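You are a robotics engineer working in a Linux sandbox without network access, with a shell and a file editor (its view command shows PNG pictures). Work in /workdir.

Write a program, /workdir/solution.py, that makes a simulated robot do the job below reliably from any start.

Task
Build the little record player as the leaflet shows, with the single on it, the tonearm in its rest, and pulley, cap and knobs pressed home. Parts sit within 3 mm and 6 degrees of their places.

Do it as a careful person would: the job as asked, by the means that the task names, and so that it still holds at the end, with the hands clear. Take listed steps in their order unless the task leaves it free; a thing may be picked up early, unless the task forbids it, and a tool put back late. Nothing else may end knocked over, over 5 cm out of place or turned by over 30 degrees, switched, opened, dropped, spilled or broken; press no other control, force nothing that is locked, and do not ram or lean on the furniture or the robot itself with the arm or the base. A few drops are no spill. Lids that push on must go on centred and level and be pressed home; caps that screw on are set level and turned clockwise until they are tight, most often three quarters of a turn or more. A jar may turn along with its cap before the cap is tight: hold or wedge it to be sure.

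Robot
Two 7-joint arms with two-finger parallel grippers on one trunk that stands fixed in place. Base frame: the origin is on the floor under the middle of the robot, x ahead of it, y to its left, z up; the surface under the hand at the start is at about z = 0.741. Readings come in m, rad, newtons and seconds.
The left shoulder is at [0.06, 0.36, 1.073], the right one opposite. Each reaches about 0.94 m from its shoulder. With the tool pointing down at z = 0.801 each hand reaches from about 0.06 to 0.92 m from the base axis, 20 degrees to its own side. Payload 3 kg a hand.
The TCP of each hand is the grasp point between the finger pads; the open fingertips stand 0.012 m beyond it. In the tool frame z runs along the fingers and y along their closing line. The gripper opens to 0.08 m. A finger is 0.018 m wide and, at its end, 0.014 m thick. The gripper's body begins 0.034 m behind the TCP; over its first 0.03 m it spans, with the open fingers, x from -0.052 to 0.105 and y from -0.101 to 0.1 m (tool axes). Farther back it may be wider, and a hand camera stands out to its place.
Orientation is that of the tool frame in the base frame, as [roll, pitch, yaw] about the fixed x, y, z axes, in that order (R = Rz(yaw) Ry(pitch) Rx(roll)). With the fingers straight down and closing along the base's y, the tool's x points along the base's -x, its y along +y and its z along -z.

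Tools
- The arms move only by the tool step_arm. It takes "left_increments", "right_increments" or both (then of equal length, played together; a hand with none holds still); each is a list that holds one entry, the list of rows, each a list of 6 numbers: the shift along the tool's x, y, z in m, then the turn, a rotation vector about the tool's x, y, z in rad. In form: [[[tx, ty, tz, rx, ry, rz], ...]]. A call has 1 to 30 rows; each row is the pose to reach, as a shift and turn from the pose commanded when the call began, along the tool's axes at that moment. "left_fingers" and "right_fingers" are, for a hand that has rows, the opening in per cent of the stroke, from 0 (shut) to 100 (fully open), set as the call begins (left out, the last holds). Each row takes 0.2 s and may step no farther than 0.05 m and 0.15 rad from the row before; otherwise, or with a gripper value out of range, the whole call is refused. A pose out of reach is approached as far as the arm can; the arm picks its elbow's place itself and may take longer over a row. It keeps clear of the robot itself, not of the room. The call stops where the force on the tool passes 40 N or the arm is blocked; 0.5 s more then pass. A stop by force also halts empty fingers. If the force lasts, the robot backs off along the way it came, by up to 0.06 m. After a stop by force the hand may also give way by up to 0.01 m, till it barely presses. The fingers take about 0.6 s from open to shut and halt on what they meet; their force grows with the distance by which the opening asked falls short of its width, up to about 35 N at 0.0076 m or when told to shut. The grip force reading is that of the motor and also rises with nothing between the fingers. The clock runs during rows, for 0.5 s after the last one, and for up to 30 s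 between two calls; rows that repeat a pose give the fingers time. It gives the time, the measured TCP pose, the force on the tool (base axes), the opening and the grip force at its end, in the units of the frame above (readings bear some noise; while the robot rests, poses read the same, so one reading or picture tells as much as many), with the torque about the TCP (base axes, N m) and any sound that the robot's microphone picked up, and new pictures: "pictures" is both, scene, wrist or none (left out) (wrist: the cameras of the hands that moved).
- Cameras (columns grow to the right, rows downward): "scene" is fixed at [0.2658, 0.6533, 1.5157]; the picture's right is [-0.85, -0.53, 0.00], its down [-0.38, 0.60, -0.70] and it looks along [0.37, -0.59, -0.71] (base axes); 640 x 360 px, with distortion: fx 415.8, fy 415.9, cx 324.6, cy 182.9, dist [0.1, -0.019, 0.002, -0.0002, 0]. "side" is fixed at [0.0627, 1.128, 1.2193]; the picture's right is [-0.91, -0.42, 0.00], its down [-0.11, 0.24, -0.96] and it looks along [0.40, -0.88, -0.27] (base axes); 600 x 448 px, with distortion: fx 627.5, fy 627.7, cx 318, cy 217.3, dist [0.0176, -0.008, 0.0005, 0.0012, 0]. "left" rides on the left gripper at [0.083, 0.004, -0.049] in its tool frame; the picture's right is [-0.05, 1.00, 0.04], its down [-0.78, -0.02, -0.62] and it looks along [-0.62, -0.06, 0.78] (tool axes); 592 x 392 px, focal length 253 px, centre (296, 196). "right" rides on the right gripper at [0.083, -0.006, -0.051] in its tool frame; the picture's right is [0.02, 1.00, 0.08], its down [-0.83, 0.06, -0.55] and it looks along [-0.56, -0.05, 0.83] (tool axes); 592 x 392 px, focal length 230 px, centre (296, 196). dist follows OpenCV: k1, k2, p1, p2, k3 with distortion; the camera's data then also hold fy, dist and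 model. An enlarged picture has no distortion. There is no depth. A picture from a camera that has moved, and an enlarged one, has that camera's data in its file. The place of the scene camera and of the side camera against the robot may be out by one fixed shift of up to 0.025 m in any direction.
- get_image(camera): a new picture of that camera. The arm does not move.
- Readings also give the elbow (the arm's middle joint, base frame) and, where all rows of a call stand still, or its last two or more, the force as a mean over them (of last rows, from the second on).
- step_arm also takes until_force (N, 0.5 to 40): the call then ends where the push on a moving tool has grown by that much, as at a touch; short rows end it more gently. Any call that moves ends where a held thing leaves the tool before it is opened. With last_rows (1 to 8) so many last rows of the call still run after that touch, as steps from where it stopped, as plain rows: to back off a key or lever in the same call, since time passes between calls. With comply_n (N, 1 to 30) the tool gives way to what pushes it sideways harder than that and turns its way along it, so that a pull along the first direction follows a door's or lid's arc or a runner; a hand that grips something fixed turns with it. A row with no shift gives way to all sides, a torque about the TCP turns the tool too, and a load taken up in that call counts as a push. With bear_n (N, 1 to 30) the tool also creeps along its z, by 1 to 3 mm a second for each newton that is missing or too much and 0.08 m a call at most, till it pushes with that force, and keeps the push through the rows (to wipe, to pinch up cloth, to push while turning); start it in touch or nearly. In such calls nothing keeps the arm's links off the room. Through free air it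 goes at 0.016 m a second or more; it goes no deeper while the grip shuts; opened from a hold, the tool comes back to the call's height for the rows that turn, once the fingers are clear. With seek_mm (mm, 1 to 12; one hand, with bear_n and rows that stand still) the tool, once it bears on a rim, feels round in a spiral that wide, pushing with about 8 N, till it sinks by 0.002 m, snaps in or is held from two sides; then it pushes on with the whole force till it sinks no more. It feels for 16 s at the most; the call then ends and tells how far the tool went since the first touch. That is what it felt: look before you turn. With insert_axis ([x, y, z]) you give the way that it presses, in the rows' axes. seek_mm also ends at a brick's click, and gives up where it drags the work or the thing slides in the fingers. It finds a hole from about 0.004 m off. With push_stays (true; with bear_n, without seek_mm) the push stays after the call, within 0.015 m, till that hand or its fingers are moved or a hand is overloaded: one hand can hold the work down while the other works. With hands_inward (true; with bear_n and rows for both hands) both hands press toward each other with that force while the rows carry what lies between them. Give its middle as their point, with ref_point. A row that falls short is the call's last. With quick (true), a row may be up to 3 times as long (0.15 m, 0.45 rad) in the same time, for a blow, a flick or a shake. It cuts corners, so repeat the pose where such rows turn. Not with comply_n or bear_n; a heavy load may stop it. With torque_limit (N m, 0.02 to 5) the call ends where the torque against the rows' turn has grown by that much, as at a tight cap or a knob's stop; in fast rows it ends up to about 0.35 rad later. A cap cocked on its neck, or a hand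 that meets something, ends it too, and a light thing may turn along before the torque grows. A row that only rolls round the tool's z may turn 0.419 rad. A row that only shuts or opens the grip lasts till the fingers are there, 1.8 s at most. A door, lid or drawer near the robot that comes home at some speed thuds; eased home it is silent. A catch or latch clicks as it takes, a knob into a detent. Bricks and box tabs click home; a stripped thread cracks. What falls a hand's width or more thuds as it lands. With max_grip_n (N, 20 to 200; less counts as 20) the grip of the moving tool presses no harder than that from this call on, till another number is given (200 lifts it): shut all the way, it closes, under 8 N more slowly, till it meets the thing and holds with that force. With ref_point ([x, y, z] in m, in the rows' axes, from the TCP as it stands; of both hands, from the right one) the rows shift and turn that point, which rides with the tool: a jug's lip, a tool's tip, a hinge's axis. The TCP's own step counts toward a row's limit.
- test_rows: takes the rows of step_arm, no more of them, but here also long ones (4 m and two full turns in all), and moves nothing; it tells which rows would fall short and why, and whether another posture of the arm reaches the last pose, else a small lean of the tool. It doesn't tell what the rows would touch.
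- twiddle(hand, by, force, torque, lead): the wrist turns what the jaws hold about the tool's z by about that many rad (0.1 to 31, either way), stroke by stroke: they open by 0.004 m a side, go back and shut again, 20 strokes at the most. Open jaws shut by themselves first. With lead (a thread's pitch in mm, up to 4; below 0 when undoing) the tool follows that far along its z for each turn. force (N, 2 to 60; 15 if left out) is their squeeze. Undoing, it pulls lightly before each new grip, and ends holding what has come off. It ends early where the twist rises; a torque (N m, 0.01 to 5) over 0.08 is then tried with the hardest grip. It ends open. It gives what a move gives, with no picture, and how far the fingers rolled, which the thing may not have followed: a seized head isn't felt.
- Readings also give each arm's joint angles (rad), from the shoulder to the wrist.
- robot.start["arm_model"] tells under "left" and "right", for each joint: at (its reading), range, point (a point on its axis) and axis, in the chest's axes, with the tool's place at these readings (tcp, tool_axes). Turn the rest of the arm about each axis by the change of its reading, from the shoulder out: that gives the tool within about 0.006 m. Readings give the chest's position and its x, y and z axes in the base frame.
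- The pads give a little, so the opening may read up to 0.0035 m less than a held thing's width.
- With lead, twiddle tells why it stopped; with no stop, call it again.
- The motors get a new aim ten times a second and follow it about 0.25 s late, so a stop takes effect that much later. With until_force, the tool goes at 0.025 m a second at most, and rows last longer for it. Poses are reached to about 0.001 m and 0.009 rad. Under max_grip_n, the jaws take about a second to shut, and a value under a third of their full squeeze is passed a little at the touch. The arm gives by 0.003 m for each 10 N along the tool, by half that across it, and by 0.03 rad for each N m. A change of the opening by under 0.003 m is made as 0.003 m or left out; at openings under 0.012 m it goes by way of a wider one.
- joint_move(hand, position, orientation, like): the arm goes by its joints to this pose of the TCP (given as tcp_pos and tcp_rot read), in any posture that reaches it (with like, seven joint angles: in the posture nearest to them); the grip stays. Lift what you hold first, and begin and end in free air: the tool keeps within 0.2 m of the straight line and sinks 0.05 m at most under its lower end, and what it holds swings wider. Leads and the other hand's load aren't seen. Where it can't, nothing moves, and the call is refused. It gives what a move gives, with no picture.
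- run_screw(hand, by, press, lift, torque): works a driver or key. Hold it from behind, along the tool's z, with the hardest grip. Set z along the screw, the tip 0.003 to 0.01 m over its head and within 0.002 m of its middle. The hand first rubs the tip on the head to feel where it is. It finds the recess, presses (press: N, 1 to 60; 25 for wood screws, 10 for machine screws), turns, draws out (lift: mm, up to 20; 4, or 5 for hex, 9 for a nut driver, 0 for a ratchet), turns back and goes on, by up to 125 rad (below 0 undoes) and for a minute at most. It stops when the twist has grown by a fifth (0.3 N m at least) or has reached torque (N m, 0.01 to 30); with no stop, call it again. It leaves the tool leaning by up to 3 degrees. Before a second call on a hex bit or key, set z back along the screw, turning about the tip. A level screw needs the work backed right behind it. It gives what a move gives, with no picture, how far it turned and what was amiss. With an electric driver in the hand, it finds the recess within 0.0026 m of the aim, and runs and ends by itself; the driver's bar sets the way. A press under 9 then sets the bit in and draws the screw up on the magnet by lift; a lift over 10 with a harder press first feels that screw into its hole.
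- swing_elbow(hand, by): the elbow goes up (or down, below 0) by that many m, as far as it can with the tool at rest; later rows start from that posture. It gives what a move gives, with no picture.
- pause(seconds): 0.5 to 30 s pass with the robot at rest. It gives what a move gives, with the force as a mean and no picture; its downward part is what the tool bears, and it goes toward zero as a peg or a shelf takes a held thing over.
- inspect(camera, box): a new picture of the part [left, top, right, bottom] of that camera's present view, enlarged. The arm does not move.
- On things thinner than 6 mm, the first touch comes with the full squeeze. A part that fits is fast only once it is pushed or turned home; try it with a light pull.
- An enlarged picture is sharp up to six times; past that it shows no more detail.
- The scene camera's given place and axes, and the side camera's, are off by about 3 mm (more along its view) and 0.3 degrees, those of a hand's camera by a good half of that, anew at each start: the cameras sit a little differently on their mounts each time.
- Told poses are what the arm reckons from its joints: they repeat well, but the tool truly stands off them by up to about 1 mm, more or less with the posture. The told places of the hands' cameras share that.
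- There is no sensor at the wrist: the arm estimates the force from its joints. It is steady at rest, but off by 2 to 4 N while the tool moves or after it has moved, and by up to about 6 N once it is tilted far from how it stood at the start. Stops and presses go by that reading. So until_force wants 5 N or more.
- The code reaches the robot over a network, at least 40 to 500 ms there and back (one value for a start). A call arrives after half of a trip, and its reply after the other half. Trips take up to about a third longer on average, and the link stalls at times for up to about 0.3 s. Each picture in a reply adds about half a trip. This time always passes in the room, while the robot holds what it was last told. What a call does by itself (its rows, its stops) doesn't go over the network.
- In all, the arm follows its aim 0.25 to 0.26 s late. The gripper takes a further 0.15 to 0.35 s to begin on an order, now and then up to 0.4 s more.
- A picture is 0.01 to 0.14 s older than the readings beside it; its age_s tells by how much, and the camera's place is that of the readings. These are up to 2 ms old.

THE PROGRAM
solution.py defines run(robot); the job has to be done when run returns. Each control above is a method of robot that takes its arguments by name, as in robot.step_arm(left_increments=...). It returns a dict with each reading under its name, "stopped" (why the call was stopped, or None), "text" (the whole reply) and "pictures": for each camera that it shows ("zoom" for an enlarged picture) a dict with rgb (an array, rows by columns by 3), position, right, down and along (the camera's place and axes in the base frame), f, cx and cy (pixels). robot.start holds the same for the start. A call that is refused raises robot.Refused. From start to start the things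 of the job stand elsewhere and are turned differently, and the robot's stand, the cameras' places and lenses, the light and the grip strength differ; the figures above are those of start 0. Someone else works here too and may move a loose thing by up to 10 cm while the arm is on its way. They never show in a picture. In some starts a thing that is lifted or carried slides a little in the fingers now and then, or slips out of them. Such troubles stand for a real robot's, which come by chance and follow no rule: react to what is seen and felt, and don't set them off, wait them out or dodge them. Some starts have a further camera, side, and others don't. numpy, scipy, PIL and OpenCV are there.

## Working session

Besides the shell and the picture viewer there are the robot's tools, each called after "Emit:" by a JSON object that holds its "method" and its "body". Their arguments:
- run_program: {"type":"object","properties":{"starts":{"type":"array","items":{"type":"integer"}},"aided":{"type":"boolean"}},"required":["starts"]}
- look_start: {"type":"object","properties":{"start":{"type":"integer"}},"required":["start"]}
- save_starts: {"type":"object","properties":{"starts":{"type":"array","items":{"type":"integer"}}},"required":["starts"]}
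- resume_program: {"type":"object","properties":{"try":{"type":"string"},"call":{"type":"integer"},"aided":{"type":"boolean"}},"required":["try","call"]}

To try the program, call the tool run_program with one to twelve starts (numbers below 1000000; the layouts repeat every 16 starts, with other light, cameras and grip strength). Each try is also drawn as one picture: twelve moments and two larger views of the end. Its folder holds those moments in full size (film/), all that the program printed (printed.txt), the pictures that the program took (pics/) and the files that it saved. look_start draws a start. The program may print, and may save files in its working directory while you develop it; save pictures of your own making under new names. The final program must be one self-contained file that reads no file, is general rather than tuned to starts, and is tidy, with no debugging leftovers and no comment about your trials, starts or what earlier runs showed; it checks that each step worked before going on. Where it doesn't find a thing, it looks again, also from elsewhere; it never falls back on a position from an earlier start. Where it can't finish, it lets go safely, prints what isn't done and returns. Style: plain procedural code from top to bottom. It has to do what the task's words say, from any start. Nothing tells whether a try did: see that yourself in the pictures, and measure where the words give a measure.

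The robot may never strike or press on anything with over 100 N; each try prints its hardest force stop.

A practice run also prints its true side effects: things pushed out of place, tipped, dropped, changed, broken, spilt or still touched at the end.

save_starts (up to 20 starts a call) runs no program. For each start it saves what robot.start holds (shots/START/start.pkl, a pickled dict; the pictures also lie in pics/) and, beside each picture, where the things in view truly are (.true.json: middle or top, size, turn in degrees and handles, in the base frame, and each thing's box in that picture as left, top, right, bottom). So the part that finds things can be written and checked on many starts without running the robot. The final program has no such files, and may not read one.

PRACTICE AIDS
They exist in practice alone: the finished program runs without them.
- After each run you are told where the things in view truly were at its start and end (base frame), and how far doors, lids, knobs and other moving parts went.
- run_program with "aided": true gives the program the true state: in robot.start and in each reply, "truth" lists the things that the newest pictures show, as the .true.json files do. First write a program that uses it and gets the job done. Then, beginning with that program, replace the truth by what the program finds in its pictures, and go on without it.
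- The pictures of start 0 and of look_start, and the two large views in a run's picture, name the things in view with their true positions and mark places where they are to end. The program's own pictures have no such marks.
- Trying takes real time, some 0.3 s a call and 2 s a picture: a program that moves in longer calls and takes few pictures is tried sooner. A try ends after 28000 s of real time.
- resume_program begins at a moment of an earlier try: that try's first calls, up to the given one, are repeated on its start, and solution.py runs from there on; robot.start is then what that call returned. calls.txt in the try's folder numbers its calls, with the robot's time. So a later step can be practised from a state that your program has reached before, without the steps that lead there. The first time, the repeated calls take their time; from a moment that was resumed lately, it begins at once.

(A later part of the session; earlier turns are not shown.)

```bash
cd /workdir && cat src/70_plan.py src/50_camera.py
```

```text
# ---------------------------------------------------------------- choosing grips

def sizes(thing):
    return WORLD['scale'] * np.array(SIZES[thing['kind']])


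def seat_of(thing):
    return the('plinth')['pose'] @ frame(WORLD['scale'] * np.array(thing['seat']))


def room(thing):
    """The height map without a thing, as it is and with two margins."""
    heights = height_map(thing)
    return [heights, widened(heights, 0.003), widened(heights, 0.009)]


def crowding(maps, points):
    """A cost for a hand that comes close to other things, prohibitive where it would meet them."""
    depths = np.array([sunk(heights, points) for heights in maps])
    return np.clip(depths / 0.002, 0, 1) @ [40, 3, 1] + 2000 * max(depths[0], 0)


def leaning(pose):
    return np.pi - tilt(pose)


def closing_lines(thing):
    """The directions along which the fingers can close on a part, as (direction, width there, cost)."""
    kind, (x, y, z), width = thing['kind'], thing['pose'][:3, :3].T, sizes(thing)[0]
    if kind == 'tonearm':
        return [(x, width, 0)]
    if kind == 'rod':
        return [(turn(roll * y) @ x, width, 0) for roll in np.linspace(-0.4, 0.4, 11)]
    if kind != 'rest' and abs(z[2]) > 0.97:
        return [(unit(np.cross(z, way)), width, 0) for way in around(24)[:12]]
    over_corners = [(way, np.ptp(extent(thing) @ way), 14) for way in around(24)[:12]]
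    if kind == 'rest':
        return [(line, size, 0) for line, size in ((y, width), (x, 1.5 * width)) if abs(line[2]) < 0.72] + over_corners
    return [(unit(np.cross(z, UP)), width, 0)] + [(z, -2 * sizes(thing)[3], 0)] * int(abs(z[2]) < 0.2) + over_corners


def handholds(thing):
    """Where a part can be gripped, as (cost, piece); the tonearm also offers its rod."""
    distances = (25, 35, 50, 60) if thing['kind'] == 'tonearm' else ()
    return [(0, thing)] + [(y / 8, {'kind': 'rod', 'pose': thing['pose'] @ frame([0, -y * WORLD['scale'], 0])})
                           for y in distances]


def closing(line):
    """Tool axes with the fingers closing along a line and pointing down as far as that lets them."""
    ahead = unit(np.cross(line, np.cross(line, UP)))
    return np.c_[np.cross(line, ahead), line, ahead]


def rim_grips(thing, maps):
    """Ways to take the single with one finger in its hole and one at its rim, the tips bearing on what lies under it."""
    width, ways = sizes(thing)[0] + 0.009, []
    points, tips = hand_points(width), np.vstack(finger_points(width, [12], 4))
    for way, side, share in itertools.product(around(36), (1, -1), (0, 0.5, 1)):
        hole, rim = placed(thing['pose'], np.outer([18.4, 87.4], WORLD['scale'] * way))
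        goal = frame((hole + rim) / 2, closing(side * unit((rim - hole) * [1, 1, share])))
        goal = goal @ frame(-UP * max(sunk(maps[0], placed(goal, tips)), 0.003))
        depths = 12 - 1000 * placed(np.linalg.inv(goal), [hole, rim])[:, 2]
        if depths.min() > -1.5 and depths.max() < 19:
            cost = crowding(maps, placed(goal, points)) + 30 / (depths.min() + 3) + 0.4 * np.ptp(depths) + leaning(goal)
            ways += [(cost + strain(hand, goal, shifted(goal, 0.04 * UP)), hand, goal @ frame(0.002 * UP), width) for hand in SIDES]
    return ways


def grips(thing, maps):
    """Ways to take a part, as (cost, hand, tool pose, opening to come down with)."""
    if thing['kind'] == 'single':
        return rim_grips(thing, maps)
    pose, (_, low, high, _, _) = thing['pose'], sizes(thing)
    band = placed(pose, np.outer(np.arange(low, high, 0.0005), UP))
    if pose[2, 2] > 0.97:
        slides = np.unique(np.maximum(high + np.array([-0.002, 0.001, 0.004, 0.006]), low + 0.0135))
    else:
        slides = np.unique(np.maximum(low + np.array([0.008, 0.012, 0.015, 0.018]), 0))
    ways = []
    for (line, width, base), side in itertools.product(closing_lines(thing), (1, -1)):
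        level = closing(side * line)
        square = np.arctan2(*(-pose[:3, 2] @ level)[::2])
        leans = square + np.array([-0.3, -0.15, 0, 0.15, 0.3, 0.6]) if pose[2, 2] > 0.97 else np.arange(-0.56, 0.85, 0.08)
        for gap in (0.014, 0.007):
            points = hand_points(width + gap)
            for lean, slide in itertools.product(leans, slides if abs(line @ pose[:3, 2]) < 0.5 else [0]):
                goal = frame(placed(pose, slide * UP), level @ turn([0, lean, 0]))
                goal = shifted(goal, UP * np.clip(sunk(maps[0], placed(goal, points)) + 0.0013, 0, 0.014))
                x, _, z = 1000 * placed(np.linalg.inv(goal), band).T
                contact = 0.5 * np.sum((abs(x) < 7.5) & (z > -6.5) & (z < 11) & (abs(x) + z < 17))
                if contact >= 2.5:
                    cost = base + crowding(maps, placed(goal, points)) + 20 / contact + 2 * leaning(goal) + 0.01 / gap
                    ways += [(cost + strain(hand, goal, shifted(goal, 0.04 * UP)), hand, goal, width + gap) for hand in SIDES]
    return ways


def seatings(thing, hand, grip, maps):
    """Tool poses that put a part, held at grip in the tool's frame, into its seat, as (cost, pose).

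    The finger in the single's hole stays over the spindle; let go, the single slides down round the adaptor.
    """
    seat, points, ways = seat_of(thing), hand_points(sizes(thing)[0] + 0.008), []
    inward = unit(the('plinth')['pose'][:3, 3] - seat[:3, 3])
    for angle in circling({'tonearm': 1, 'rest': 2}.get(thing['kind'], 24)):
        goal = seat @ frame(axes=yawed(angle)) @ np.linalg.inv(grip)
        if thing['kind'] == 'single':
            goal = shifted(goal, UP * np.clip(sunk(maps[2], placed(goal, points)) + 0.0005, 0, 0.03))
        if leaning(goal) < 0.5:
            ways.append((strain(hand, goal, shifted(goal, 0.05 * UP)) + crowding(maps, placed(goal, points))
                         + 6 * leaning(goal) + 0.2 * (1 + goal[:3, 0] @ inward), goal))
    return ways


def free_spots(thing, heights):
    """Open, flat spots on the felt or the plinth from which a hand can take a part to its seat, as (cost, place)."""
    seat, spots = seat_of(thing)[:3, 3], []
    need = np.linalg.norm(extent(thing) - thing['pose'][:3, 3], axis=1).max() + 0.012
    for base in (the('board')['pose'], the('plinth')['pose']):
        flat = np.abs(heights - base[2, 3]) < 0.001
        clear = cv2.distanceTransform(flat.astype(np.uint8), cv2.DIST_L2, 5) * MAP_CELL
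        for spot in placed(base, lattice(np.arange(-0.36, 0.37, 0.015), np.arange(-0.15, 0.16, 0.015), [0])):
            if height_at(clear, spot) > min(need, 0.05):
                onward = min(strain(hand, *(frame(p, pointing(bearing(hand, p), -0.3)) for p in (spot, seat))) for hand in SIDES)
                way = np.linalg.norm(spot - seat) + np.linalg.norm(spot - thing['pose'][:3, 3])
                spots.append((onward + 2 * way + 60 * max(need + 0.025 - height_at(clear, spot), 0), spot))
    chosen = []
    for cost, spot in sorted(spots, key=lambda item: item[0]):
        if len(chosen) < 8 and all(np.linalg.norm(spot - other) > 0.07 for _, other in chosen):
            chosen.append((cost, spot))
    return chosen


def settling(thing):
    """The tilt from which a part that is let go still rights itself, with a margin."""
    return 0.5 * np.arctan2(sizes(thing)[0], -2 * sizes(thing)[3])


def stopovers(thing, hand, grip, maps, spots):
    """Tool poses that set a held part down for a new grip, upright if possible and else on its side."""
    width, _, _, foot, _ = sizes(thing)
    points, body, ways = hand_points(max(width, -2 * foot) + 0.008), np.vstack(lumps(thing['kind'], grip)), []
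    leans = np.arange(-0.8, 0.81, 0.04)
    tilts = np.array([tilt(frame(axes=pointing(0, lean)) @ grip) for lean in leans])
    choices = {(leans[k], 8 + 6 * tilts[k]) for limit in (0.5, 0.65, 0.81)
               for k in [np.argmin(tilts + 9 * (abs(leans) > limit))] if tilts[k] < settling(thing)}
    if not choices:
        k = np.argmin(abs(tilts - np.pi / 2) + 0.1 * abs(leans) + 9 * (leans < -0.5))
        choices = {(leans[k], 16 + 20 * abs(tilts[k] - np.pi / 2))}
    for (lean, base), (extra, spot), yaw in itertools.product(choices, spots, circling(12)):
        goal = frame(spot - pointing(yaw, lean) @ grip[:3, 3], pointing(yaw, lean))
        goal = shifted(goal, UP * (spot[2] - placed(goal, body)[:, 2].min()))
        cost = base + extra + strain(hand, goal) + crowding(maps, placed(goal, points))
        cost += 30 * (sunk(maps[0], extent({**thing, 'pose': goal @ grip})) > 0.003)
        if base >= 16:
            following = frame(spot + 0.016 * UP, pointing(np.arctan2(*(goal @ grip)[1::-1, 2]), 0.7))
            cost += crowding(maps, placed(following, points)) + min(strain(other, following) for other in SIDES)
        ways.append((cost, goal))
    return ways


def cheapest(ways, start):
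    return min([(cost + 0.3 * np.linalg.norm(difference(start, goal)[3:]), goal) for cost, goal in ways]
               + [(np.inf, start)], key=first)


def destination(thing, hand, start, grip, maps, spots, may_seat=True):
    """Where best to take a part from the tool pose start, as (cost, tool pose, whether that is its seat)."""
    direct = (*cheapest(seatings(thing, hand, grip, maps) if may_seat else [], start), True)
    if direct[0] < 9:
        return direct
    return min(direct, (*cheapest(stopovers(thing, hand, grip, maps, spots), start), False), key=first)


def choose_grip(thing):
    """The grip that is best together with what has to follow it, as (hand, tool pose, opening), or None."""
    maps, ways = room(thing), []
    spots = free_spots(thing, maps[0])
    for extra, piece in handholds(thing):
        for cost, hand, goal, width in grips(piece, maps):
            cost += extra + 0.1 * abs(heading(goal))
            cost += sum(3 * (goal[:3, 1] @ other[:3, 1]) ** 4 for other in thing['tried'] if apart(goal, other) < 0.01)
            askew = leaning(relative(goal, thing['pose']))
            ways.append((cost + 8 * (askew > 0.5) + 8 * (askew > 0.8 + settling(thing)), cost, hand, goal, width))
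    best, chosen = 70, None
    for least, cost, hand, goal, width in sorted(ways, key=first)[:250]:
        if least > best - 0.5:
            break
        cost += destination(thing, hand, goal, relative(goal, thing['pose']), maps, spots)[0]
        if cost < best:
            best, chosen = cost, (hand, goal, width)
    log('grip', thing['kind'], best, *(chosen or ()))  #D
    return chosen


# ---------------------------------------------------------------- hand cameras

def cover(view, points):
    """Marks the part of a picture that a convex lump hides."""
    hull = cv2.convexHull(np.rint(project(view, points)).astype(np.int32))
    cv2.fillConvexPoly(view['open'], hull, 0)
    cv2.polylines(view['open'], [hull], True, 0, 2 + int(0.012 * view['f']))


def camera_pose(picture):
    left, _, right = np.linalg.svd(np.c_[picture['right'], picture['down'], picture['along']])
    return frame(picture['position'], left @ right)


def view_of(picture, pose, width, correction):
    view = {'rgb': picture['rgb'], 'pose': camera_pose(picture) @ correction, 'f': picture['f'], 'blurs': {},
            'centre': np.array([picture['cx'], picture['cy']]) - 0.5, 'open': np.zeros(picture['rgb'].shape[:2], np.uint8)}
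    view['edges'] = edge_field(blurred(view, 1.0))
    view['open'][3:-3, 3:-3] = 255
    cover(view, placed(pose, lattice((-0.024, 0.024), (-0.102, 0.102), (-0.034, -0.07))))
    for levels in (FINGER[:2, 0], FINGER[1:3, 0], FINGER[2:, 0]):
        for lump in finger_points(width, levels, 2):
            cover(view, placed(pose, lump))
    return view


def snap(robot, hand, points):
    """A picture from a hand's camera, enlarged as far as it still shows these points."""
    camera = WORLD['camera'][hand]
    size = camera['size']
    spots = np.clip(project({**camera, 'pose': tool(hand) @ camera['mount']}, points), 0, size)
    half = size / 2 * np.clip(((np.ptp(spots, axis=0) + 12) / size).max(), 1 / 6, 1)
    middle = np.clip((spots.min(0) + spots.max(0)) / 2, half, size - half)
    box = np.rint([middle - half, middle + half]).astype(int).ravel().tolist()
    picture = robot.inspect(camera=hand, box=box)['pictures']['zoom']
    return {**view_of(picture, tool(hand), opening(hand), camera['correction']), 'hand': hand}


def eye_at(hand, place, axes):
    """The tool pose that puts the hand's camera at this place."""
    return frame(place - axes @ WORLD['camera'][hand]['mount'][:3, 3], axes)


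def look_at(robot, points, height, attempt=0, thing=None):
    """Two pictures of these points from side by side; later attempts come from other directions."""
    centre, heights = (points.min(0) + points.max(0)) / 2, height_map(thing)
    solid, body = widened(height_map(), 0.015), hand_points(0.08)
    options = []
    for hand, swing, back in itertools.product(SIDES, wrapped(circling(8)), (0.3, 0.0, 0.6)):
        eyes = [centre + yawed(swing) @ [-back * height, side * 0.065, height] for side in (-1, 1)]
        poses = [eye_at(hand, eye, pointing(swing, 0.42 - np.arctan(back))) for eye in eyes]
        cost = (3 * np.mean([hidden(eye, points, heights) for eye in eyes]) + 0.5 * abs(back - 0.3)
                + (0.1 + 0.3 * min(attempt, 1)) * abs(wrapped(swing - 2.0 * attempt)) + 0.5 * apart(poses[0], tool(hand))
                - SIDES[hand] * centre[1] + 50 * any(sunk(solid, placed(pose, body)) > -0.02 for pose in poses))
        options.append((cost, hand, sorted(poses, key=lambda pose: apart(pose, tool(hand)))))
    views = []
    for _ in range(3):
        _, hand, poses = min(options, key=lambda option: option[0] + strain(option[1], *option[2]))
        views = []
        for pose in poses:
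            arrived = travel(robot, hand, pose)
            if opening(hand) < 0.075:
                set_fingers(robot, hand, 0.08)
            views.append(snap(robot, hand, points))
            if not arrived and not near(tool(hand), pose, 0.03, 0.2):
                break
        else:
            break
    return views


def colour_misfit(kind, pose, views, heights):
    """How far a small part's colour lies outside what its kind may have."""
    points = placed(pose, WORLD['scale'] * np.vstack([SHAPES[kind]['points'] * share for share in (0.6, 0.8, 0.9)]))
    tones = np.vstack([(sample(view['rgb'], project(view, points))[in_sight(view, points, heights)] + 1.0)
                       / WORLD['camera'][view['hand']]['grey'] for view in views])
    if kind not in COLOURS or len(tones) < 10:
        return 0.0
    red, green, blue = np.log(np.median(tones, 0))
    colour = np.array([max(red, green, blue), red - green, green - blue])
    return np.abs(colour - np.clip(colour, *np.transpose(COLOURS[kind]))) @ [0.3, 0.6, 0.6]
```

```bash
cd /workdir && cat src/10_shapes.py src/20_map.py
```

```text
"""Builds the record player in the leaflet's order.

Every part is found by laying its outline over pictures from the hand cameras. It is then gripped,
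measured again in the fingers, lowered onto its pin by feel and looked at in its seat.
Outlines are in the kit's nominal millimetres; all else is in metres, with poses as 4 x 4 frames.
"""
import itertools

import cv2
import numpy as np
from scipy.optimize import least_squares
from scipy.spatial.transform import Rotation

UP = np.array([0.0, 0.0, 1.0])
SIDES = {'left': 1, 'right': -1}

# What has been measured so far in this run: readings, cameras, the kit's scale and where things are.
WORLD = {}


# ---------------------------------------------------------------- frames

def first(items):
    return items[0]


def unit(vector):
    return vector / (np.linalg.norm(vector, axis=-1, keepdims=True) + 1e-12)


def wrapped(angle):
    return (angle + np.pi) % (2 * np.pi) - np.pi


def circling(count, span=2 * np.pi):
    return np.arange(count) * span / count


def turn(vector):
    return cv2.Rodrigues(np.array(vector, float))[0]


def yawed(angle):
    return turn(UP * angle)


def frame(place=(0, 0, 0), axes=np.eye(3)):
    pose = np.eye(4)
    pose[:3, :3], pose[:3, 3] = axes, place
    return pose


def shifted(pose, by):
    return frame(pose[:3, 3] + by, pose[:3, :3])


def placed(pose, points):
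    return np.asarray(points) @ pose[:3, :3].T + pose[:3, 3]


def relative(base, pose):
    return np.linalg.solve(base, pose)


def apart(one, other):
    """Distance between two poses, seen from above."""
    return np.linalg.norm(one[:2, 3] - other[:2, 3])


def tilt(pose):
    return np.arccos(np.clip(pose[2, 2], -1, 1))


def heading(pose):
    return np.arctan2(-pose[0, 1], pose[1, 1])


def pointing(yaw, lean=0.0):
    """Tool axes with the fingers down; at yaw 0 the camera looks ahead, and a lean over 0 raises it."""
    return yawed(yaw) @ np.diag([-1.0, 1.0, -1.0]) @ turn([0, lean, 0])


# ---------------------------------------------------------------- the kit

def circle(radius, z, at=(0, 0)):
    return [('circle', (*at, z), radius)]


def lathe(outline, bore=(), at=(0, 0)):
    """A turned body from the (radius, height) points of its outside and of its bore."""
    items = []
    for sort, points in (('cone', outline), ('hole', bore)):
        items += [('circle', (*at, z), r) for r, z in points]
        items += [(sort, (*at, z0), (*at, z1), r0, r1) for (r0, z0), (r1, z1) in zip(points, points[1:]) if z1 > z0]
    return items


def pin(at, radius, height, tip, collar=None):
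    foot = [(collar[0], 0), collar, (radius, collar[1])] if collar else [(radius, 0)]
    return lathe(foot + [(radius, height - tip), (radius - tip, height)], at=at)


def polygon(points):
    return [('line', a, b) for a, b in zip(points, points[1:] + points[:1])]


def rectangle(x0, y0, x1, y1, z):
    return polygon([(x0, y0, z), (x1, y0, z), (x1, y1, z), (x0, y1, z)])


def prism(profile, y0, y1):
    near, far = ([(x, y, z) for x, z in profile] for y in (y0, y1))
    return polygon(near) + polygon(far) + [('line', a, b) for a, b in zip(near, far)]


def block(x0, y0, z0, x1, y1, z1):
    return [('box', (x0, y0, z0), (x1, y1, z1))] + prism([(x0, z0), (x1, z0), (x1, z1), (x0, z1)], y0, y1)


def repeated(items, count):
    return [(sort, *(yawed(angle) @ p for p in points)) for angle in circling(count) for sort, *points in items]


def along(a, b, gap):
    count = int(np.clip(round(np.linalg.norm(b - a) / gap), 1, 60))
    return a + np.outer((np.arange(count) + 0.5) / count, b - a), np.tile(unit(b - a), (count, 1))


def around(count):
    return np.c_[np.cos(circling(count)), np.sin(circling(count)), np.zeros(count)]


def shape(items, gap=1.5):
    """Edge points with their tangents, the solids that hide them, and convex lumps for the height map."""
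    strokes, solids, lumps = [], [], []
    for sort, *data in items:
        data = [np.asarray(d, float) for d in data]
        if sort == 'circle':
            ring = around(int(np.clip(6.3 * data[1] / gap, 8, 120)))
            strokes.append((data[0] + data[1] * ring, np.cross(UP, ring)))
        if sort == 'line':
            strokes.append(along(*data, gap))
        if sort in ('cone', 'hole', 'box'):
            solids.append((sort, *data))
        if sort == 'cone':
            ring = around(16) if data[0][2] != data[1][2] else around(16)[:, [0, 2, 1]]
            lumps.append(np.vstack([data[0] + data[2] * ring, data[1] + data[3] * ring]))
        if sort == 'box':
            lumps.append(np.array(list(itertools.product(*zip(*data)))))
        if sort == 'lump':
            lumps.append(np.array(data))
    points, tangents = map(np.vstack, zip(*strokes))
    return {'points': points, 'tangents': tangents, 'solids': solids, 'lumps': lumps, 'gap': gap}


def leaflet(half):
    """A page that leans back from the middle of its foot, with steps under it for the height map."""
    return shape(polygon([(-half, 120, 165), (-half, 0, 0), (half, 0, 0), (half, 120, 165)])[:3]
                 + [('lump', *itertools.product((-half - 12, half + 12), (10 * k - 10, 230), [14 * k + 14])) for k in range(22)], 4)


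LEAFLETS = {f'leaflet {half}': leaflet(half) for half in range(190, 260, 6)}

# The board carries the stands of the tonearm and the single.
SHAPES = {
    **LEAFLETS,
    'board': shape(rectangle(-410, -165, 410, 165, 0) + rectangle(-406, -161, 406, 161, 0)
                   + [('box', (-410, -165, -10), (410, 165, 0)), ('box', (-61, -134, 0), (-53, -106, 17))]
                   + pin((35, -120), 2.5, 21, 0.5, (9.5, 13)) + pin((290, 55), 18, 42, 2, (30, 35)), 6),
    'plinth': shape(rectangle(-140, -105, 140, 105, 0) + [('box', (-145, -110, -46), (145, 110, 0))]
                    + circle(25, 0, (-40, 0)) + pin((-40, 0), 3.5, 39.6, 1.9) + pin((105.4, 65.5), 3, 53, 1.2)
                    + pin((31.6, 71.8), 2.5, 21, 1, (6, 8)) + pin((54.7, 75), 2, 14, 0.9, (4.7, 3))
                    + pin((52.3, -86), 3, 12.8, 1.2, (5.8, 2.2)) + pin((-120, -86), 3, 12.8, 1.2, (5.8, 2.2))
                    + block(93.1, -34.2, 0, 117.6, -15.5, 7.2) + rectangle(95.9, -31.3, 114.8, -18.3, 7.2)),
    'ring': shape(lathe([(12, -3.6), (12, 3.5), (11.6, 4)], [(3.85, -3.2), (3.85, 3), (4.85, 4)])),
    'pulley': shape(lathe([(6.45, -9.5), (7.05, -8.9), (7.05, 8.9), (6.45, 9.5)], [(3.1, -9.5), (2.1, -8.5), (2.1, 2.5)])
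                    + circle(7, 2.5)),
    'idler': shape(lathe([(15, -4.6), (15, 4.4), (14.6, 5)], [(2.85, -5), (2.85, 3.8), (4.05, 5)]) + circle(10.5, 5.1)),
    'platter': shape(circle(84.6, 8) + circle(83.3, 8) + circle(76.9, 8) + circle(75.4, 8)
                     + lathe([(15.7, -8), (15.7, 8)], [(3.9, -8), (3.9, 8)])
                     + repeated(rectangle(15, -6, 75, 6, -2)[::2], 3)
                     + repeated([('lump', (15, -6, -2), (75, -6, -2), (75, 6, -2), (15, 6, -2))], 3)
                     + repeated([('lump', (75, -10, 8), (85, -11, -8), (85, 11, -8), (75, 10, 8))], 24), 3),
    'adaptor': shape(lathe([(18.7, -6.5), (18.7, 2.5), (15.5, 6.5)], [(3.85, -6.5), (3.85, 6.5)])),
    'single': shape(lathe([(87.4, -1), (87.4, 1)], [(19.15, -1), (19.15, 1)]) + circle(45.1, 1.1), 3),
    'rest': shape(prism([(-9, -20), (9, -20), (9, 20), (6.8, 20), (4, 16), (4, 13), (-4, 13), (-4, 16), (-6.8, 20),
                         (-9, 20)], -6, 6)
                  + [('box', (-9, -6, -20), (9, 6, 13))]
                  + [('box', (x0, -6, 13), (x1, 6, z)) for x0, x1, z in
                     ((-9, -4, 16), (-9, -5.4, 18), (-9, -6.8, 20), (4, 9, 16), (5.4, 9, 18), (6.8, 9, 20))]),
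    'pillar': shape(lathe([(10.55, -15), (11, -14.5), (11, 14.5), (10.55, 15)],
                          [(4.35, -15), (3.35, -14), (3.35, 14), (4.35, 15)])),
    'tonearm': shape(lathe([(9.85, -6.8), (9.85, 6.8)], [(3.3, -6.8), (3.3, 6.8)])
                     + lathe([(9.55, -3.2), (9.55, 3.2), (2.5, 3.2), (2.5, 14), (1.5, 15.1)], at=(0, 33))
                     + [('cone', (0, -127, 0), (0, -9.5, 0), 3.3, 3.3), ('cone', (0, 9.5, 0), (0, 24, 0), 3.3, 3.3)]
                     + block(-7.5, -155, -0.4, 7.5, -126.8, 3) + rectangle(7.5, -146.3, 19.5, -142.5, 3.2)[:3]),
    'cap': shape(lathe([(8, -7.7), (8, 4.9), (5, 8)], [(4.2, -7.7), (3.1, -6.8), (3.1, 2)]) + circle(8, 3)),
    'weight': shape(lathe([(8.6, -7), (9.05, -6.5), (9.05, 6.5), (8.6, 7)], [(3.8, -7), (2.8, -6), (2.8, 6), (3.8, 7)])),
    'knob': shape(lathe([(10.9, -8), (10.9, 7), (10, 8)], [(4.2, -8), (3.1, -7), (3.1, 3)]) + circle(7.8, 8.25)),
}

# Per part: width between the fingers, low and high end of the band to grip, its foot, and the top of what it goes on.
SIZES = {
    'ring': (24, -4, 4, -4, 39.6), 'pulley': (14, -9.5, 9.5, -9.5, 14), 'idler': (30, -5, 5, -5, 21),
    'platter': (31.4, -1.5, 8, -8, 39.6), 'adaptor': (37.4, -6.5, 2.5, -6.5, 39.6), 'single': (69, -1, 1, -1, 39.6),
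    'rest': (12, -20, 13, -20, 8), 'pillar': (22, -15, 15, -15, 53), 'tonearm': (19.5, -6.8, 6.8, -6.8, 53),
    'cap': (16, -8, 5, -8, 53), 'weight': (18, -7, 7, -7, 52), 'knob': (22, -8, 7, -8, 12.8),
    'rod': (6.6, -9, 0, -3.3, 53),
}

# The leaflet's order, with each part's middle in the plinth's frame.
STEPS = [('ring', (-40, 0, 4)), ('pulley', (54.7, 75, 12.8)), ('idler', (31.6, 71.8, 13.5)), ('platter', (-40, 0, 16)),
         ('adaptor', (-40, 0, 30.5)), ('single', (-40, 0, 25)), ('rest', (105.4, -24.8, 20)), ('pillar', (105.4, 65.5, 15)),
         ('tonearm', (105.4, 65.5, 37)), ('cap', (105.4, 65.5, 52.3)), ('weight', (105.4, 98.7, 46.5)),
         ('knob', (-120, -86, 10.2)), ('knob', (52.3, -86, 10.2))]
PRESSED = ('pulley', 'cap', 'knob')
EITHER_WAY_UP = ('ring', 'pillar', 'weight')

# Small parts' colours against the grey felt: ranges of log brightness, log red to green and log green to blue.
COLOURS = {
    'ring': [(0.1, 1.5), (-0.2, 0.2), (-0.2, 0.2)], 'pulley': [(-0.3, 1.1), (-0.1, 0.45), (0.2, 2.0)],
    'idler': [(-1.5, 0.2), (-0.2, 0.2), (-0.2, 0.2)], 'adaptor': [(0.1, 1.3), (-0.05, 0.5), (0.45, 5.0)],
    'rest': [(-0.7, 0.9), (0.55, 5.0), (-0.4, 5.0)], 'pillar': [(-2.0, -0.25), (-0.5, 0.25), (-0.2, 0.3)],
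    'cap': [(-0.6, 0.7), (-0.4, 0.25), (-0.2, 0.2)], 'weight': [(-0.3, 1.2), (-0.1, 0.5), (0.15, 2.0)],
    'knob': [(-0.1, 1.3), (-0.15, 0.3), (0.0, 1.1)],
}


# ---------------------------------------------------------------- height map

MAP_CORNER, MAP_CELL, MAP_SIZE = np.array([0.0, -0.9]), 0.0015, (800, 1200)


def cells(points):
    index = np.rint((points[..., :2] - MAP_CORNER) / MAP_CELL).astype(np.int32)
    return np.clip(index, 0, np.array(MAP_SIZE, np.int32) - 1)


def height_at(heights, points):
    index = cells(points)
    return heights[index[..., 0], index[..., 1]]


def lumps(kind, pose):
    return [placed(pose, WORLD['scale'] * lump) for lump in SHAPES[kind]['lumps']]


def height_map(*left_out):
    """The top of whatever is known to stand at each spot of the table."""
    heights = np.full(MAP_SIZE, WORLD['table'], np.float32)
    standing = [thing for thing in WORLD['things'] if all(thing is not other for other in left_out)]
    for lump in sorted((lump for t in standing for lump in lumps(t['kind'], t['pose'])), key=lambda p: p[:, 2].max()):
        cv2.fillConvexPoly(heights, cv2.convexHull(cells(lump)[:, ::-1].copy()), float(lump[:, 2].max()))
    return heights


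def widened(heights, margin):
    size = 2 * round(margin / MAP_CELL) + 1
    return cv2.dilate(heights, cv2.getStructuringElement(cv2.MORPH_ELLIPSE, (size, size)))


def sunk(heights, points):
    """How far the deepest of these points lies under the map; below 0 they are all clear of it."""
    return (height_at(heights, points) - points[..., 2]).max()


def the(kind):
    return next(thing for thing in WORLD['things'] if thing['kind'] == kind)


def extent(thing):
    return placed(thing['pose'], WORLD['scale'] * SHAPES[thing['kind']]['points'])
```

```bash
cd /workdir && cat src/30_vision.py src/40_arms.py
```

```text
# ---------------------------------------------------------------- outlines in pictures

RAY_STEPS = np.array([0.4, 0.9, 1.6, 2.6, 4, 6, 8.5, 11.5, 15, 19, 24, 30, 38, 48, 60])


def within(solids, points):
    solid, hollow = np.zeros((2,) + points.shape[:-1], bool)
    for sort, a, b, *radii in solids:
        if sort == 'box':
            solid |= ((points > a + 0.06) & (points < b - 0.06)).all(-1)
            continue
        length = np.linalg.norm(b - a)
        height = (points - a) @ ((b - a) / length)
        out = np.sqrt(np.maximum(((points - a) ** 2).sum(-1) - height ** 2, 0))
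        out -= radii[0] + (radii[1] - radii[0]) * height / length
        if sort == 'cone':
            solid |= (height > 0) & (height < length) & (out < -0.06)
        else:
            hollow |= (height > -0.01) & (height < length + 0.01) & (out < 0.06)
    return solid & ~hollow


def outline(kind, pose, eye):
    """Edge and silhouette points of a thing that it does not hide itself, with their tangents, in its own frame."""
    model = SHAPES[kind]
    eye = (eye - pose[:3, 3]) @ pose[:3, :3] / WORLD['scale']
    strokes = [(model['points'], model['tangents'])]
    for sort, a, b, *radii in model['solids']:
        length = np.linalg.norm(b - a)
        if sort != 'cone' or length < 1.4:
            continue
        axis = (b - a) / length
        height = (eye - a) @ axis
        out = eye - a - height * axis
        cosine = (radii[0] + (radii[1] - radii[0]) * height / length) / (np.linalg.norm(out) + 1e-9)
        if abs(cosine) < 0.9:
            for way in (turn(axis * side * np.arccos(cosine)) @ unit(out) for side in (-1, 1)):
                strokes.append(along(a + radii[0] * way, b + radii[1] * way, model['gap']))
    points, tangents = map(np.vstack, zip(*strokes))
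    rays = unit(eye - points)
    seen = ~within(model['solids'], points[:, None] + rays[:, None] * RAY_STEPS[:, None]).any(1)
    seen &= np.abs((rays * tangents).sum(1)) < 0.97
    return WORLD['scale'] * points[seen], tangents[seen]


def project(view, points):
    local = (points - view['pose'][:3, 3]) @ view['pose'][:3, :3]
    return view['centre'] + view['f'] * local[..., :2] / np.maximum(local[..., 2:], 0.005)


def sample(image, spots):
    rows = spots.reshape(-1, spots.shape[-2], 2).astype(np.float32)
    values = cv2.remap(image, rows, None, cv2.INTER_LINEAR, borderMode=cv2.BORDER_REPLICATE)
    return values.reshape(spots.shape[:-1] + image.shape[2:])


def blurred(view, sigma):
    """The picture with its dark tones spread, so that edges in shadow count as well."""
    sigma = round(float(sigma), 1)
    if sigma not in view['blurs']:
        view['blurs'][sigma] = cv2.GaussianBlur(20 * cv2.sqrt(view['rgb'] + np.float32(12)), (0, 0), sigma)
    return view['blurs'][sigma]


def hidden(eye, points, heights):
    rays, blocked = unit(eye - points), False
    for step in RAY_STEPS[4:] / 1000:
        ahead = points + step * rays
        blocked = blocked | (height_at(heights, ahead) > ahead[..., 2] + 0.001)
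    return blocked


def in_sight(view, points, heights):
    """Which points are in the picture, and neither behind the fingers nor behind a thing of the height map."""
    seen = sample(view['open'], project(view, points)) > 250
    return seen if heights is None else seen & ~hidden(view['pose'][:3, 3], points, heights)


def drawn(view, kind, pose, heights):
    """A thing's visible outline: the points in its frame, and their spots and normals in the picture."""
    points, tangents = outline(kind, pose, view['pose'][:3, 3])
    seen = in_sight(view, placed(pose, points), heights)
    spots = project(view, placed(pose, points[seen]))
    ways = unit(project(view, placed(pose, points[seen] + 1e-4 * tangents[seen])) - spots)
    return points[seen], spots, ways[:, ::-1] * [-1, 1], seen.mean()


def edge_field(image):
    """Each pixel's edge direction as a doubled angle, with a length from 0 (plain) to 1 (a clear edge)."""
    dx, dy = (cv2.Scharr(image, cv2.CV_32F, *order, scale=1 / 32) for order in ((1, 0), (0, 1)))
    xx, xy, yy = (np.einsum('ijk,ijk->ij', a, b) for a, b in ((dx, dx), (dx, dy), (dy, dy)))
    grain = np.float32(2 + 4 * np.percentile((xx + yy)[::4, ::4], 40))
    return np.dstack([xx - yy, 2 * xy]) / (0.85 * (xx + yy) + 0.3 * cv2.GaussianBlur(xx + yy, (0, 0), 2.5) + grain)[..., None]


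def agreement(kind, pose, views, heights=None):
    """How well the pictures show this outline, from about 0 (by chance) to 1; edges of all directions count alike."""
    total, weight = 0.0, 0.0
    for view in views:
        _, spots, normals, share = drawn(view, kind, pose, heights)
        if len(spots) > 3:
            doubled = np.c_[normals[:, 0] ** 2 - normals[:, 1] ** 2, 2 * normals[:, 0] * normals[:, 1]]
            support = (sample(view['edges'], spots) * doubled).sum(1)
            total += share * np.average(support, weights=1.1 - doubled @ doubled.mean(0))
            weight += share
    return total / max(weight, 0.03 if kind in ('board', 'plinth') else 0.2 * len(views))


def nearest_edges(view, spots, normals, width):
    """For each spot, the clearest edge within width pixels along its normal, and how clear that is."""
    step = max(0.5, width / 12)
    sigma = max(0.8, 1.2 * step)
    offsets = np.arange(-np.ceil(width / step) - 2, np.ceil(width / step) + 2.1) * step
    beside = np.array([-1.8, 0, 1.8])[:, None, None] * sigma * (normals[:, ::-1] * [1, -1])[:, None, None]
    profile = sample(blurred(view, sigma), spots[:, None, None] + offsets[:, None] * normals[:, None, None] + beside)
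    profile = profile.mean(1)
    slope = np.linalg.norm(profile[:, 2:] - profile[:, :-2], axis=2) / (2 * step) * np.hypot(sigma, 0.7)
    before, here, after = slope[:, :-2], slope[:, 1:-1], slope[:, 2:]
    clear = here ** 2 / (here ** 2 + 25) * np.sqrt(here / (here.max(1, keepdims=True) + 1e-6))
    clear *= (here >= before) & (here > after)
    best = np.arange(len(spots)), (clear * np.exp(-1.5 * (offsets[2:-2] / width) ** 2)).argmax(1)
    fraction = np.clip(0.5 * (after - before)[best] / np.maximum((2 * here - before - after)[best], 1e-6), -1, 1)
    return spots + (offsets[2:-2][best[1]] + step * fraction)[:, None] * normals, clear[best]


def fit(kind, pose, views, reach, play, heights=None):
    """Moves an outline onto the pictures' edges from up to reach away.

    play tells how far the pose may be off: three shifts and three turns, in the base's axes.
    """
    change, stiffness = np.zeros(6), np.diag(np.maximum(play, 1e-6) ** -2.0)
    fitted = pose
    for span in np.geomspace(reach, 0.0006, 4 + int(reach > 0.0025) + 2 * int(reach > 0.006)):
        slopes, errors, weights = [], [], []
        for view in views:
            points, spots, normals, _ = drawn(view, kind, fitted, heights)
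            if len(points) < 4:
                continue
            points = placed(fitted, points)
            width = max(span * view['f'] / np.median((points - view['pose'][:3, 3]) @ view['pose'][:3, 2]), 2.0)
            found, clear = nearest_edges(view, spots, normals, width)
            motions = list(np.eye(3)) + [np.cross(axis, points - fitted[:3, 3]) for axis in np.eye(3)]
            moved = np.stack([project(view, points + 1e-6 * motion) - spots for motion in motions], 1) / 1e-6
            slopes.append((moved * normals[:, None]).sum(2) / (0.3 * width))
            errors.append(((spots - found) * normals).sum(1) / (0.3 * width))
            weights.append(0.2 * clear)
        if not slopes:
            break
        slopes, errors, weights, step = np.vstack(slopes), np.concatenate(errors), np.concatenate(weights), np.zeros(6)
        for power in (1, 1, 2, 2, 2, 2):
            trust = weights / (1 + (errors + slopes @ step) ** 2) ** power
            step = -np.linalg.solve(slopes.T * trust @ slopes + stiffness, slopes.T @ (trust * errors) + stiffness @ change)
        change += step
        fitted = frame(pose[:3, 3] + change[:3], turn(change[3:]) @ pose[:3, :3])
    return fitted


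def best_fit(kind, poses, views, reach, play, heights=None):
    """The best of the fits from several poses, as (agreement, pose)."""
    poses = [fit(kind, pose, views, reach, play, heights) for pose in poses]
    return max(((agreement(kind, pose, views, heights), pose) for pose in poses), key=first)


def sweep(view, guesses, half, cell, heights=None):
    """Slides outlines, given as (kind, pose) over one spot, up to half to each side of it.

    Returns for each a map of its agreement by shift in x and y, and a map of the share of it that is in sight.
    """
    eye, centre = view['pose'][:3, 3], guesses[0][1][:3, 3]
    stencils = []
    for kind, pose in guesses:
        points, tangents = outline(kind, pose, eye)
        ends = placed(pose, np.stack([points, points + 1e-4 * tangents])) - eye
        ends = ((eye + ends * (centre[2] - eye[2]) / ends[..., 2:] - centre) / cell)[..., :2]
        stencils.append((np.rint(ends[0]).astype(int), unit(ends[1] - ends[0])))
    margin = max(np.abs(spots).max() for spots, _ in stencils)
    steps = cell * np.arange(-round(half / cell) - margin, round(half / cell) + margin + 1)
    grid = centre + np.dstack(np.meshgrid(steps, steps, [0.0], indexing='ij'))
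    sigma = max(0.7, 0.8 * cell * view['f'] / np.linalg.norm(centre - eye))
    seen = in_sight(view, grid, heights).astype(np.float32)
    field = edge_field(sample(blurred(view, sigma), project(view, grid))) * seen[..., None]
    maps = []
    for spots, ways in stencils:
        stencil = np.zeros((2 * margin + 1, 2 * margin + 1, 3), np.float32)
        values = np.c_[ways[:, 0] ** 2 - ways[:, 1] ** 2, -2 * ways[:, 0] * ways[:, 1], np.ones(len(ways))]
        np.add.at(stencil, tuple((spots + margin).T), values / len(ways))
        maps.append((cv2.matchTemplate(field, stencil[..., :2].copy(), cv2.TM_CCORR),
                     cv2.matchTemplate(seen, stencil[..., 2].copy(), cv2.TM_CCORR)))
    return np.array(maps).swapaxes(0, 1)


# ---------------------------------------------------------------- arms

def lattice(xs, ys, zs):
    return np.array(list(itertools.product(xs, ys, zs)), float)


# Sections of a finger in the tool's frame (mm): z, half width, and inner and outer face from the pad's face.
FINGER = np.array([(-35, 10.5, 10, 26), (-24, 10.5, 10, 26), (-7.5, 9, 8, 14.5), (-6.5, 9, 0, 14.5), (8, 9, 0, 14.5),
                   (12, 6, 0, 14.5)])

# The rest of the hand, a little enlarged: its body, the box behind it, the camera and the wrist.
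HAND = np.vstack([lattice(range(-21, 22, 7), range(-105, 106, 7), [-31]), lattice([-33, 33], range(-105, 106, 7), [-50]),
                  lattice(range(-55, -26, 7), range(-21, 22, 7), [-40]), lattice([78, 85, 92], range(-35, 36, 7), [-41]),
                  lattice([108], range(-35, 36, 7), [-62]), 130 * around(36) - 165 * UP,
                  150 * around(36) - 205 * UP]) / 1000


def finger_points(width, levels, across):
    sections = np.stack([np.interp(levels, FINGER[:, 0], column) for column in FINGER.T], 1)
    one = np.vstack([lattice(np.linspace(-half, half, across), 500 * width + np.linspace(inner, outer, across), [z])
                     for z, half, inner, outer in sections]) / 1000
    return one, one * [1, -1, 1]


def hand_points(width):
    return np.vstack([*finger_points(width, [12, 10, 8, 3, -2, -7, -12, -18, -24], 4), HAND])


def tool(hand):
    now = WORLD['now']
    return frame(now[f'{hand}_tcp_pos'], Rotation.from_euler('xyz', now[f'{hand}_tcp_rot']).as_matrix())


def opening(hand):
    return WORLD['now'][f'{hand}_gripper_width']


def empty(hand):
    return opening(hand) < 0.002


def difference(start, end):
    """The shift and turn from one pose to another, along the first one's axes."""
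    change = relative(start, end)
    return np.r_[change[:3, 3], Rotation.from_matrix(change[:3, :3]).as_rotvec()]


def near(one, other, shift, angle):
    change = difference(one, other)
    return np.linalg.norm(change[:3]) < shift and np.linalg.norm(change[3:]) < angle


def blend(start, end, share):
    change = share * difference(start, end)
    return start @ frame(change[:3], turn(change[3:]))


def bearing(hand, place):
    return np.arctan2(*(place - WORLD['shoulder'][hand])[1::-1])


def stretch(hand, pose):
    """The way from an arm's shoulder to its wrist at a tool pose."""
    arm = pose[:3, 3] - 0.207 * pose[:3, 2] - WORLD['shoulder'][hand]
    return arm - 0.088 * pose[:3, :3] @ unit(arm @ pose[:3, :3] * [1, 1, 0])


def spare_reach(hand, pose):
    """How far a tool pose is from the ends of the arm's stretch and of the wrist's bend and roll."""
    wrist = stretch(hand, pose)
    x, y, _ = (pose[:3, 3] - WORLD['shoulder'][hand]) @ pose[:3, :3]
    span, outward = np.linalg.norm(wrist), unit(wrist * [1, 1, 0])
    forearm = np.arccos(np.clip((span ** 2 + 0.0476) / (0.786 * span), -1, 1)) + 0.21 - np.arcsin(wrist[2] / span)
    bend = np.arctan2(-pose[2, 2], pose[:3, 2] @ outward) - forearm
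    sideways = abs(np.cross(outward, pose[:3, 2])[2])
    roll = abs(wrapped(np.arctan2(-y, -x) + SIDES[hand] * np.pi / 4)) + np.arctan2(sideways, 0.6 + max(bend, 0))
    return min(0.719 - span, span - 0.22, 0.1 * (2.8 - roll), 0.1 * (bend + 0.45))


def drawn_in(hand, pose):
    """A tool pose, moved toward the shoulder as far as the arm needs to reach it."""
    wrist = stretch(hand, pose)
    return shifted(pose, -unit(wrist * [1, 1, 0]) * max(np.linalg.norm(wrist) - 0.712, 0))


def strain(hand, *poses):
    """A cost that is 0 well within reach and prohibitive beyond it, or where this hand has fallen short before."""
    spare = min(spare_reach(hand, pose) for pose in poses)
    missed = any(who == hand and apart(pose, miss) < 0.04 and near(pose, miss, 0.08, 0.3)
                 for who, miss in WORLD['misses'] for pose in poses)
    return 100 * (spare < 0.003 or missed) + 40 * max(0.04 - spare, 0)


def aim(hand):
    """The pose that a hand was last told to take; its joints stick a little short of it."""
    return WORLD['aim'][hand]


def follow(robot, paths, step=0.04, width=None, **options):
    """Takes hands along paths of equally many poses; tells whether they got to the end unhindered."""
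    rows = {hand: [aim(hand)] for hand in paths}
    for poses in zip(*paths.values()):
        changes = np.array([difference(row[-1], pose) for row, pose in zip(rows.values(), poses)])
        count = 1 + int((np.linalg.norm(changes.reshape(-1, 2, 3), axis=2) / [step, 0.125]).max())
        for row, pose in zip(rows.values(), poses):
            row += [blend(row[-1], pose, (k + 1) / count) for k in range(count)]
    for done in range(1, min(map(len, rows.values())), 28):
        part = {hand: row[done:done + 28] for hand, row in rows.items()}
        for hand, poses in part.items():
            options[f'{hand}_increments'] = [[difference(aim(hand), pose).round(6).tolist() for pose in poses]]
            if width is not None:
                options[f'{hand}_fingers'] = float(min(width / 0.0008, 100))
        WORLD['now'] = robot.step_arm(**options)
        WORLD['snapped'] |= 'heard: snap' in WORLD['now']['text']
        dev_reply(part)  #D
        free = not WORLD['now']['stopped'] and all(near(tool(hand), part[hand][-1], 0.008, 0.022) for hand in paths)
        for hand, poses in part.items():
            WORLD['calm'][hand] = WORLD['calm'][hand] + 1 if free and 'bear_n' not in options else 0
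            WORLD['aim'][hand] = blend(poses[-1], tool(hand), np.clip(1 / (WORLD['calm'][hand] + 0.5), 0.15, 1))
        if 'left the tool' in WORLD['now']['text']:
            WORLD['now'] = robot.pause(seconds=2)
        if not free:
            return False
    return True


def set_fingers(robot, hand, width):
    follow(robot, {hand: [aim(hand)] * 2}, width=width, max_grip_n=30)


def parked(hand):
    place = WORLD['shoulder'][hand] + yawed(0.5 * SIDES[hand]) @ [0.42, 0, 0.02]
    return frame(place, pointing(0.5 * SIDES[hand]))


def route(hand, goal):
    """A way round the shoulder, as low as the things on the table allow, that keeps the wrist within its roll."""
    start, shoulder, held = aim(hand), WORLD['shoulder'][hand], WORLD['held']
    ends, leans = [], []
    for pose in (start, goal):
        middle = bearing(hand, pose[:3, 3]) - SIDES[hand] * np.pi / 4
        yaw = middle + wrapped(heading(pose) - middle)
        ends.append((np.linalg.norm(pose[:2, 3] - shoulder[:2]), bearing(hand, pose[:3, 3]), pose[2, 3], yaw))
        leans.append(frame(axes=yawed(-yaw) @ pose[:3, :3]))
    count = 4 + 3 * int(max(apart(start, goal) / 0.03, abs(ends[1][3] - ends[0][3]) / 0.11))
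    poses = [frame(shoulder + yawed(angle) @ [out, 0, z - shoulder[2]], yawed(yaw)) @ blend(*leans, k / (count - 1))
             for k, (out, angle, z, yaw) in enumerate(np.linspace(*ends, count))]
    poses = [drawn_in(hand, pose) for pose in poses]
    points = [hand_points(opening(hand))] + (lumps(held['kind'], held['grip']) if held else [])
    heights = np.maximum(widened(height_map(held), 0.015), WORLD['table'] + 0.04)
    lifts = np.array([max(sunk(heights, placed(pose, np.vstack(points))) + 0.014, 0) for pose in poses])
    ramps = 0.012 * np.maximum(np.abs(np.subtract.outer(range(count), range(count))) - 3, 0)
    return [shifted(pose, UP * lift) for pose, lift in zip(poses, (lifts - ramps).max(1))][::3] + [goal]


def tangled(hand):
    """Whether an arm's elbow has wandered far round, where its joints run out of room."""
    angles = WORLD['now'][f'{hand}_joint angles']
    return max(abs(angles[0]) - 0.7, abs(angles[2])) > 1.1


def untangle(robot, hand):
    """Parks an arm in the posture that it began in."""
    log('UNTANGLE', hand, WORLD['now'][hand + '_joint angles'])  #D
    goal = parked(hand)
    follow(robot, {hand: [shifted(aim(hand), max((goal - aim(hand))[2, 3], 0) * UP)]})
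    follow(robot, {hand: route(hand, goal)})
    if tool(hand)[2, 3] < goal[2, 3] - 0.08:
        return
    try:
        WORLD['now'] = robot.joint_move(hand=hand, position=goal[:3, 3].tolist(),
                                        orientation=Rotation.from_matrix(goal[:3, :3]).as_euler('xyz').tolist(),
                                        like=[float(angle) for angle in robot.start[f'{hand}_joint angles']])
    except robot.Refused:
        log('REFUSED')  #D
        return
    log('untangled', WORLD['now'][hand + '_joint angles'], tool(hand))  #D
    WORLD['aim'][hand] = tool(hand)


def travel(robot, hand, goal, alone=True):
    """Takes a hand to a pose in free air, with the other one out of its way; tells whether it got there."""
    for other in SIDES:
        if alone and other != hand and not near(tool(other), parked(other), 0.05, 3.2):
            travel(robot, other, parked(other), False)
    for again in (False, True):
        if again or tangled(hand):
            untangle(robot, hand)
        if follow(robot, {hand: route(hand, goal)}) and near(tool(hand), goal, 0.005, 0.022):
            return True
        if WORLD['held'] and empty(hand):
            return False
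        log('MISS', hand, 'goal', goal, 'at', tool(hand), 'spare', spare_reach(hand, goal), WORLD['now'][hand + '_joint angles'])  #D
    WORLD['misses'].append((hand, goal))
    return False
```

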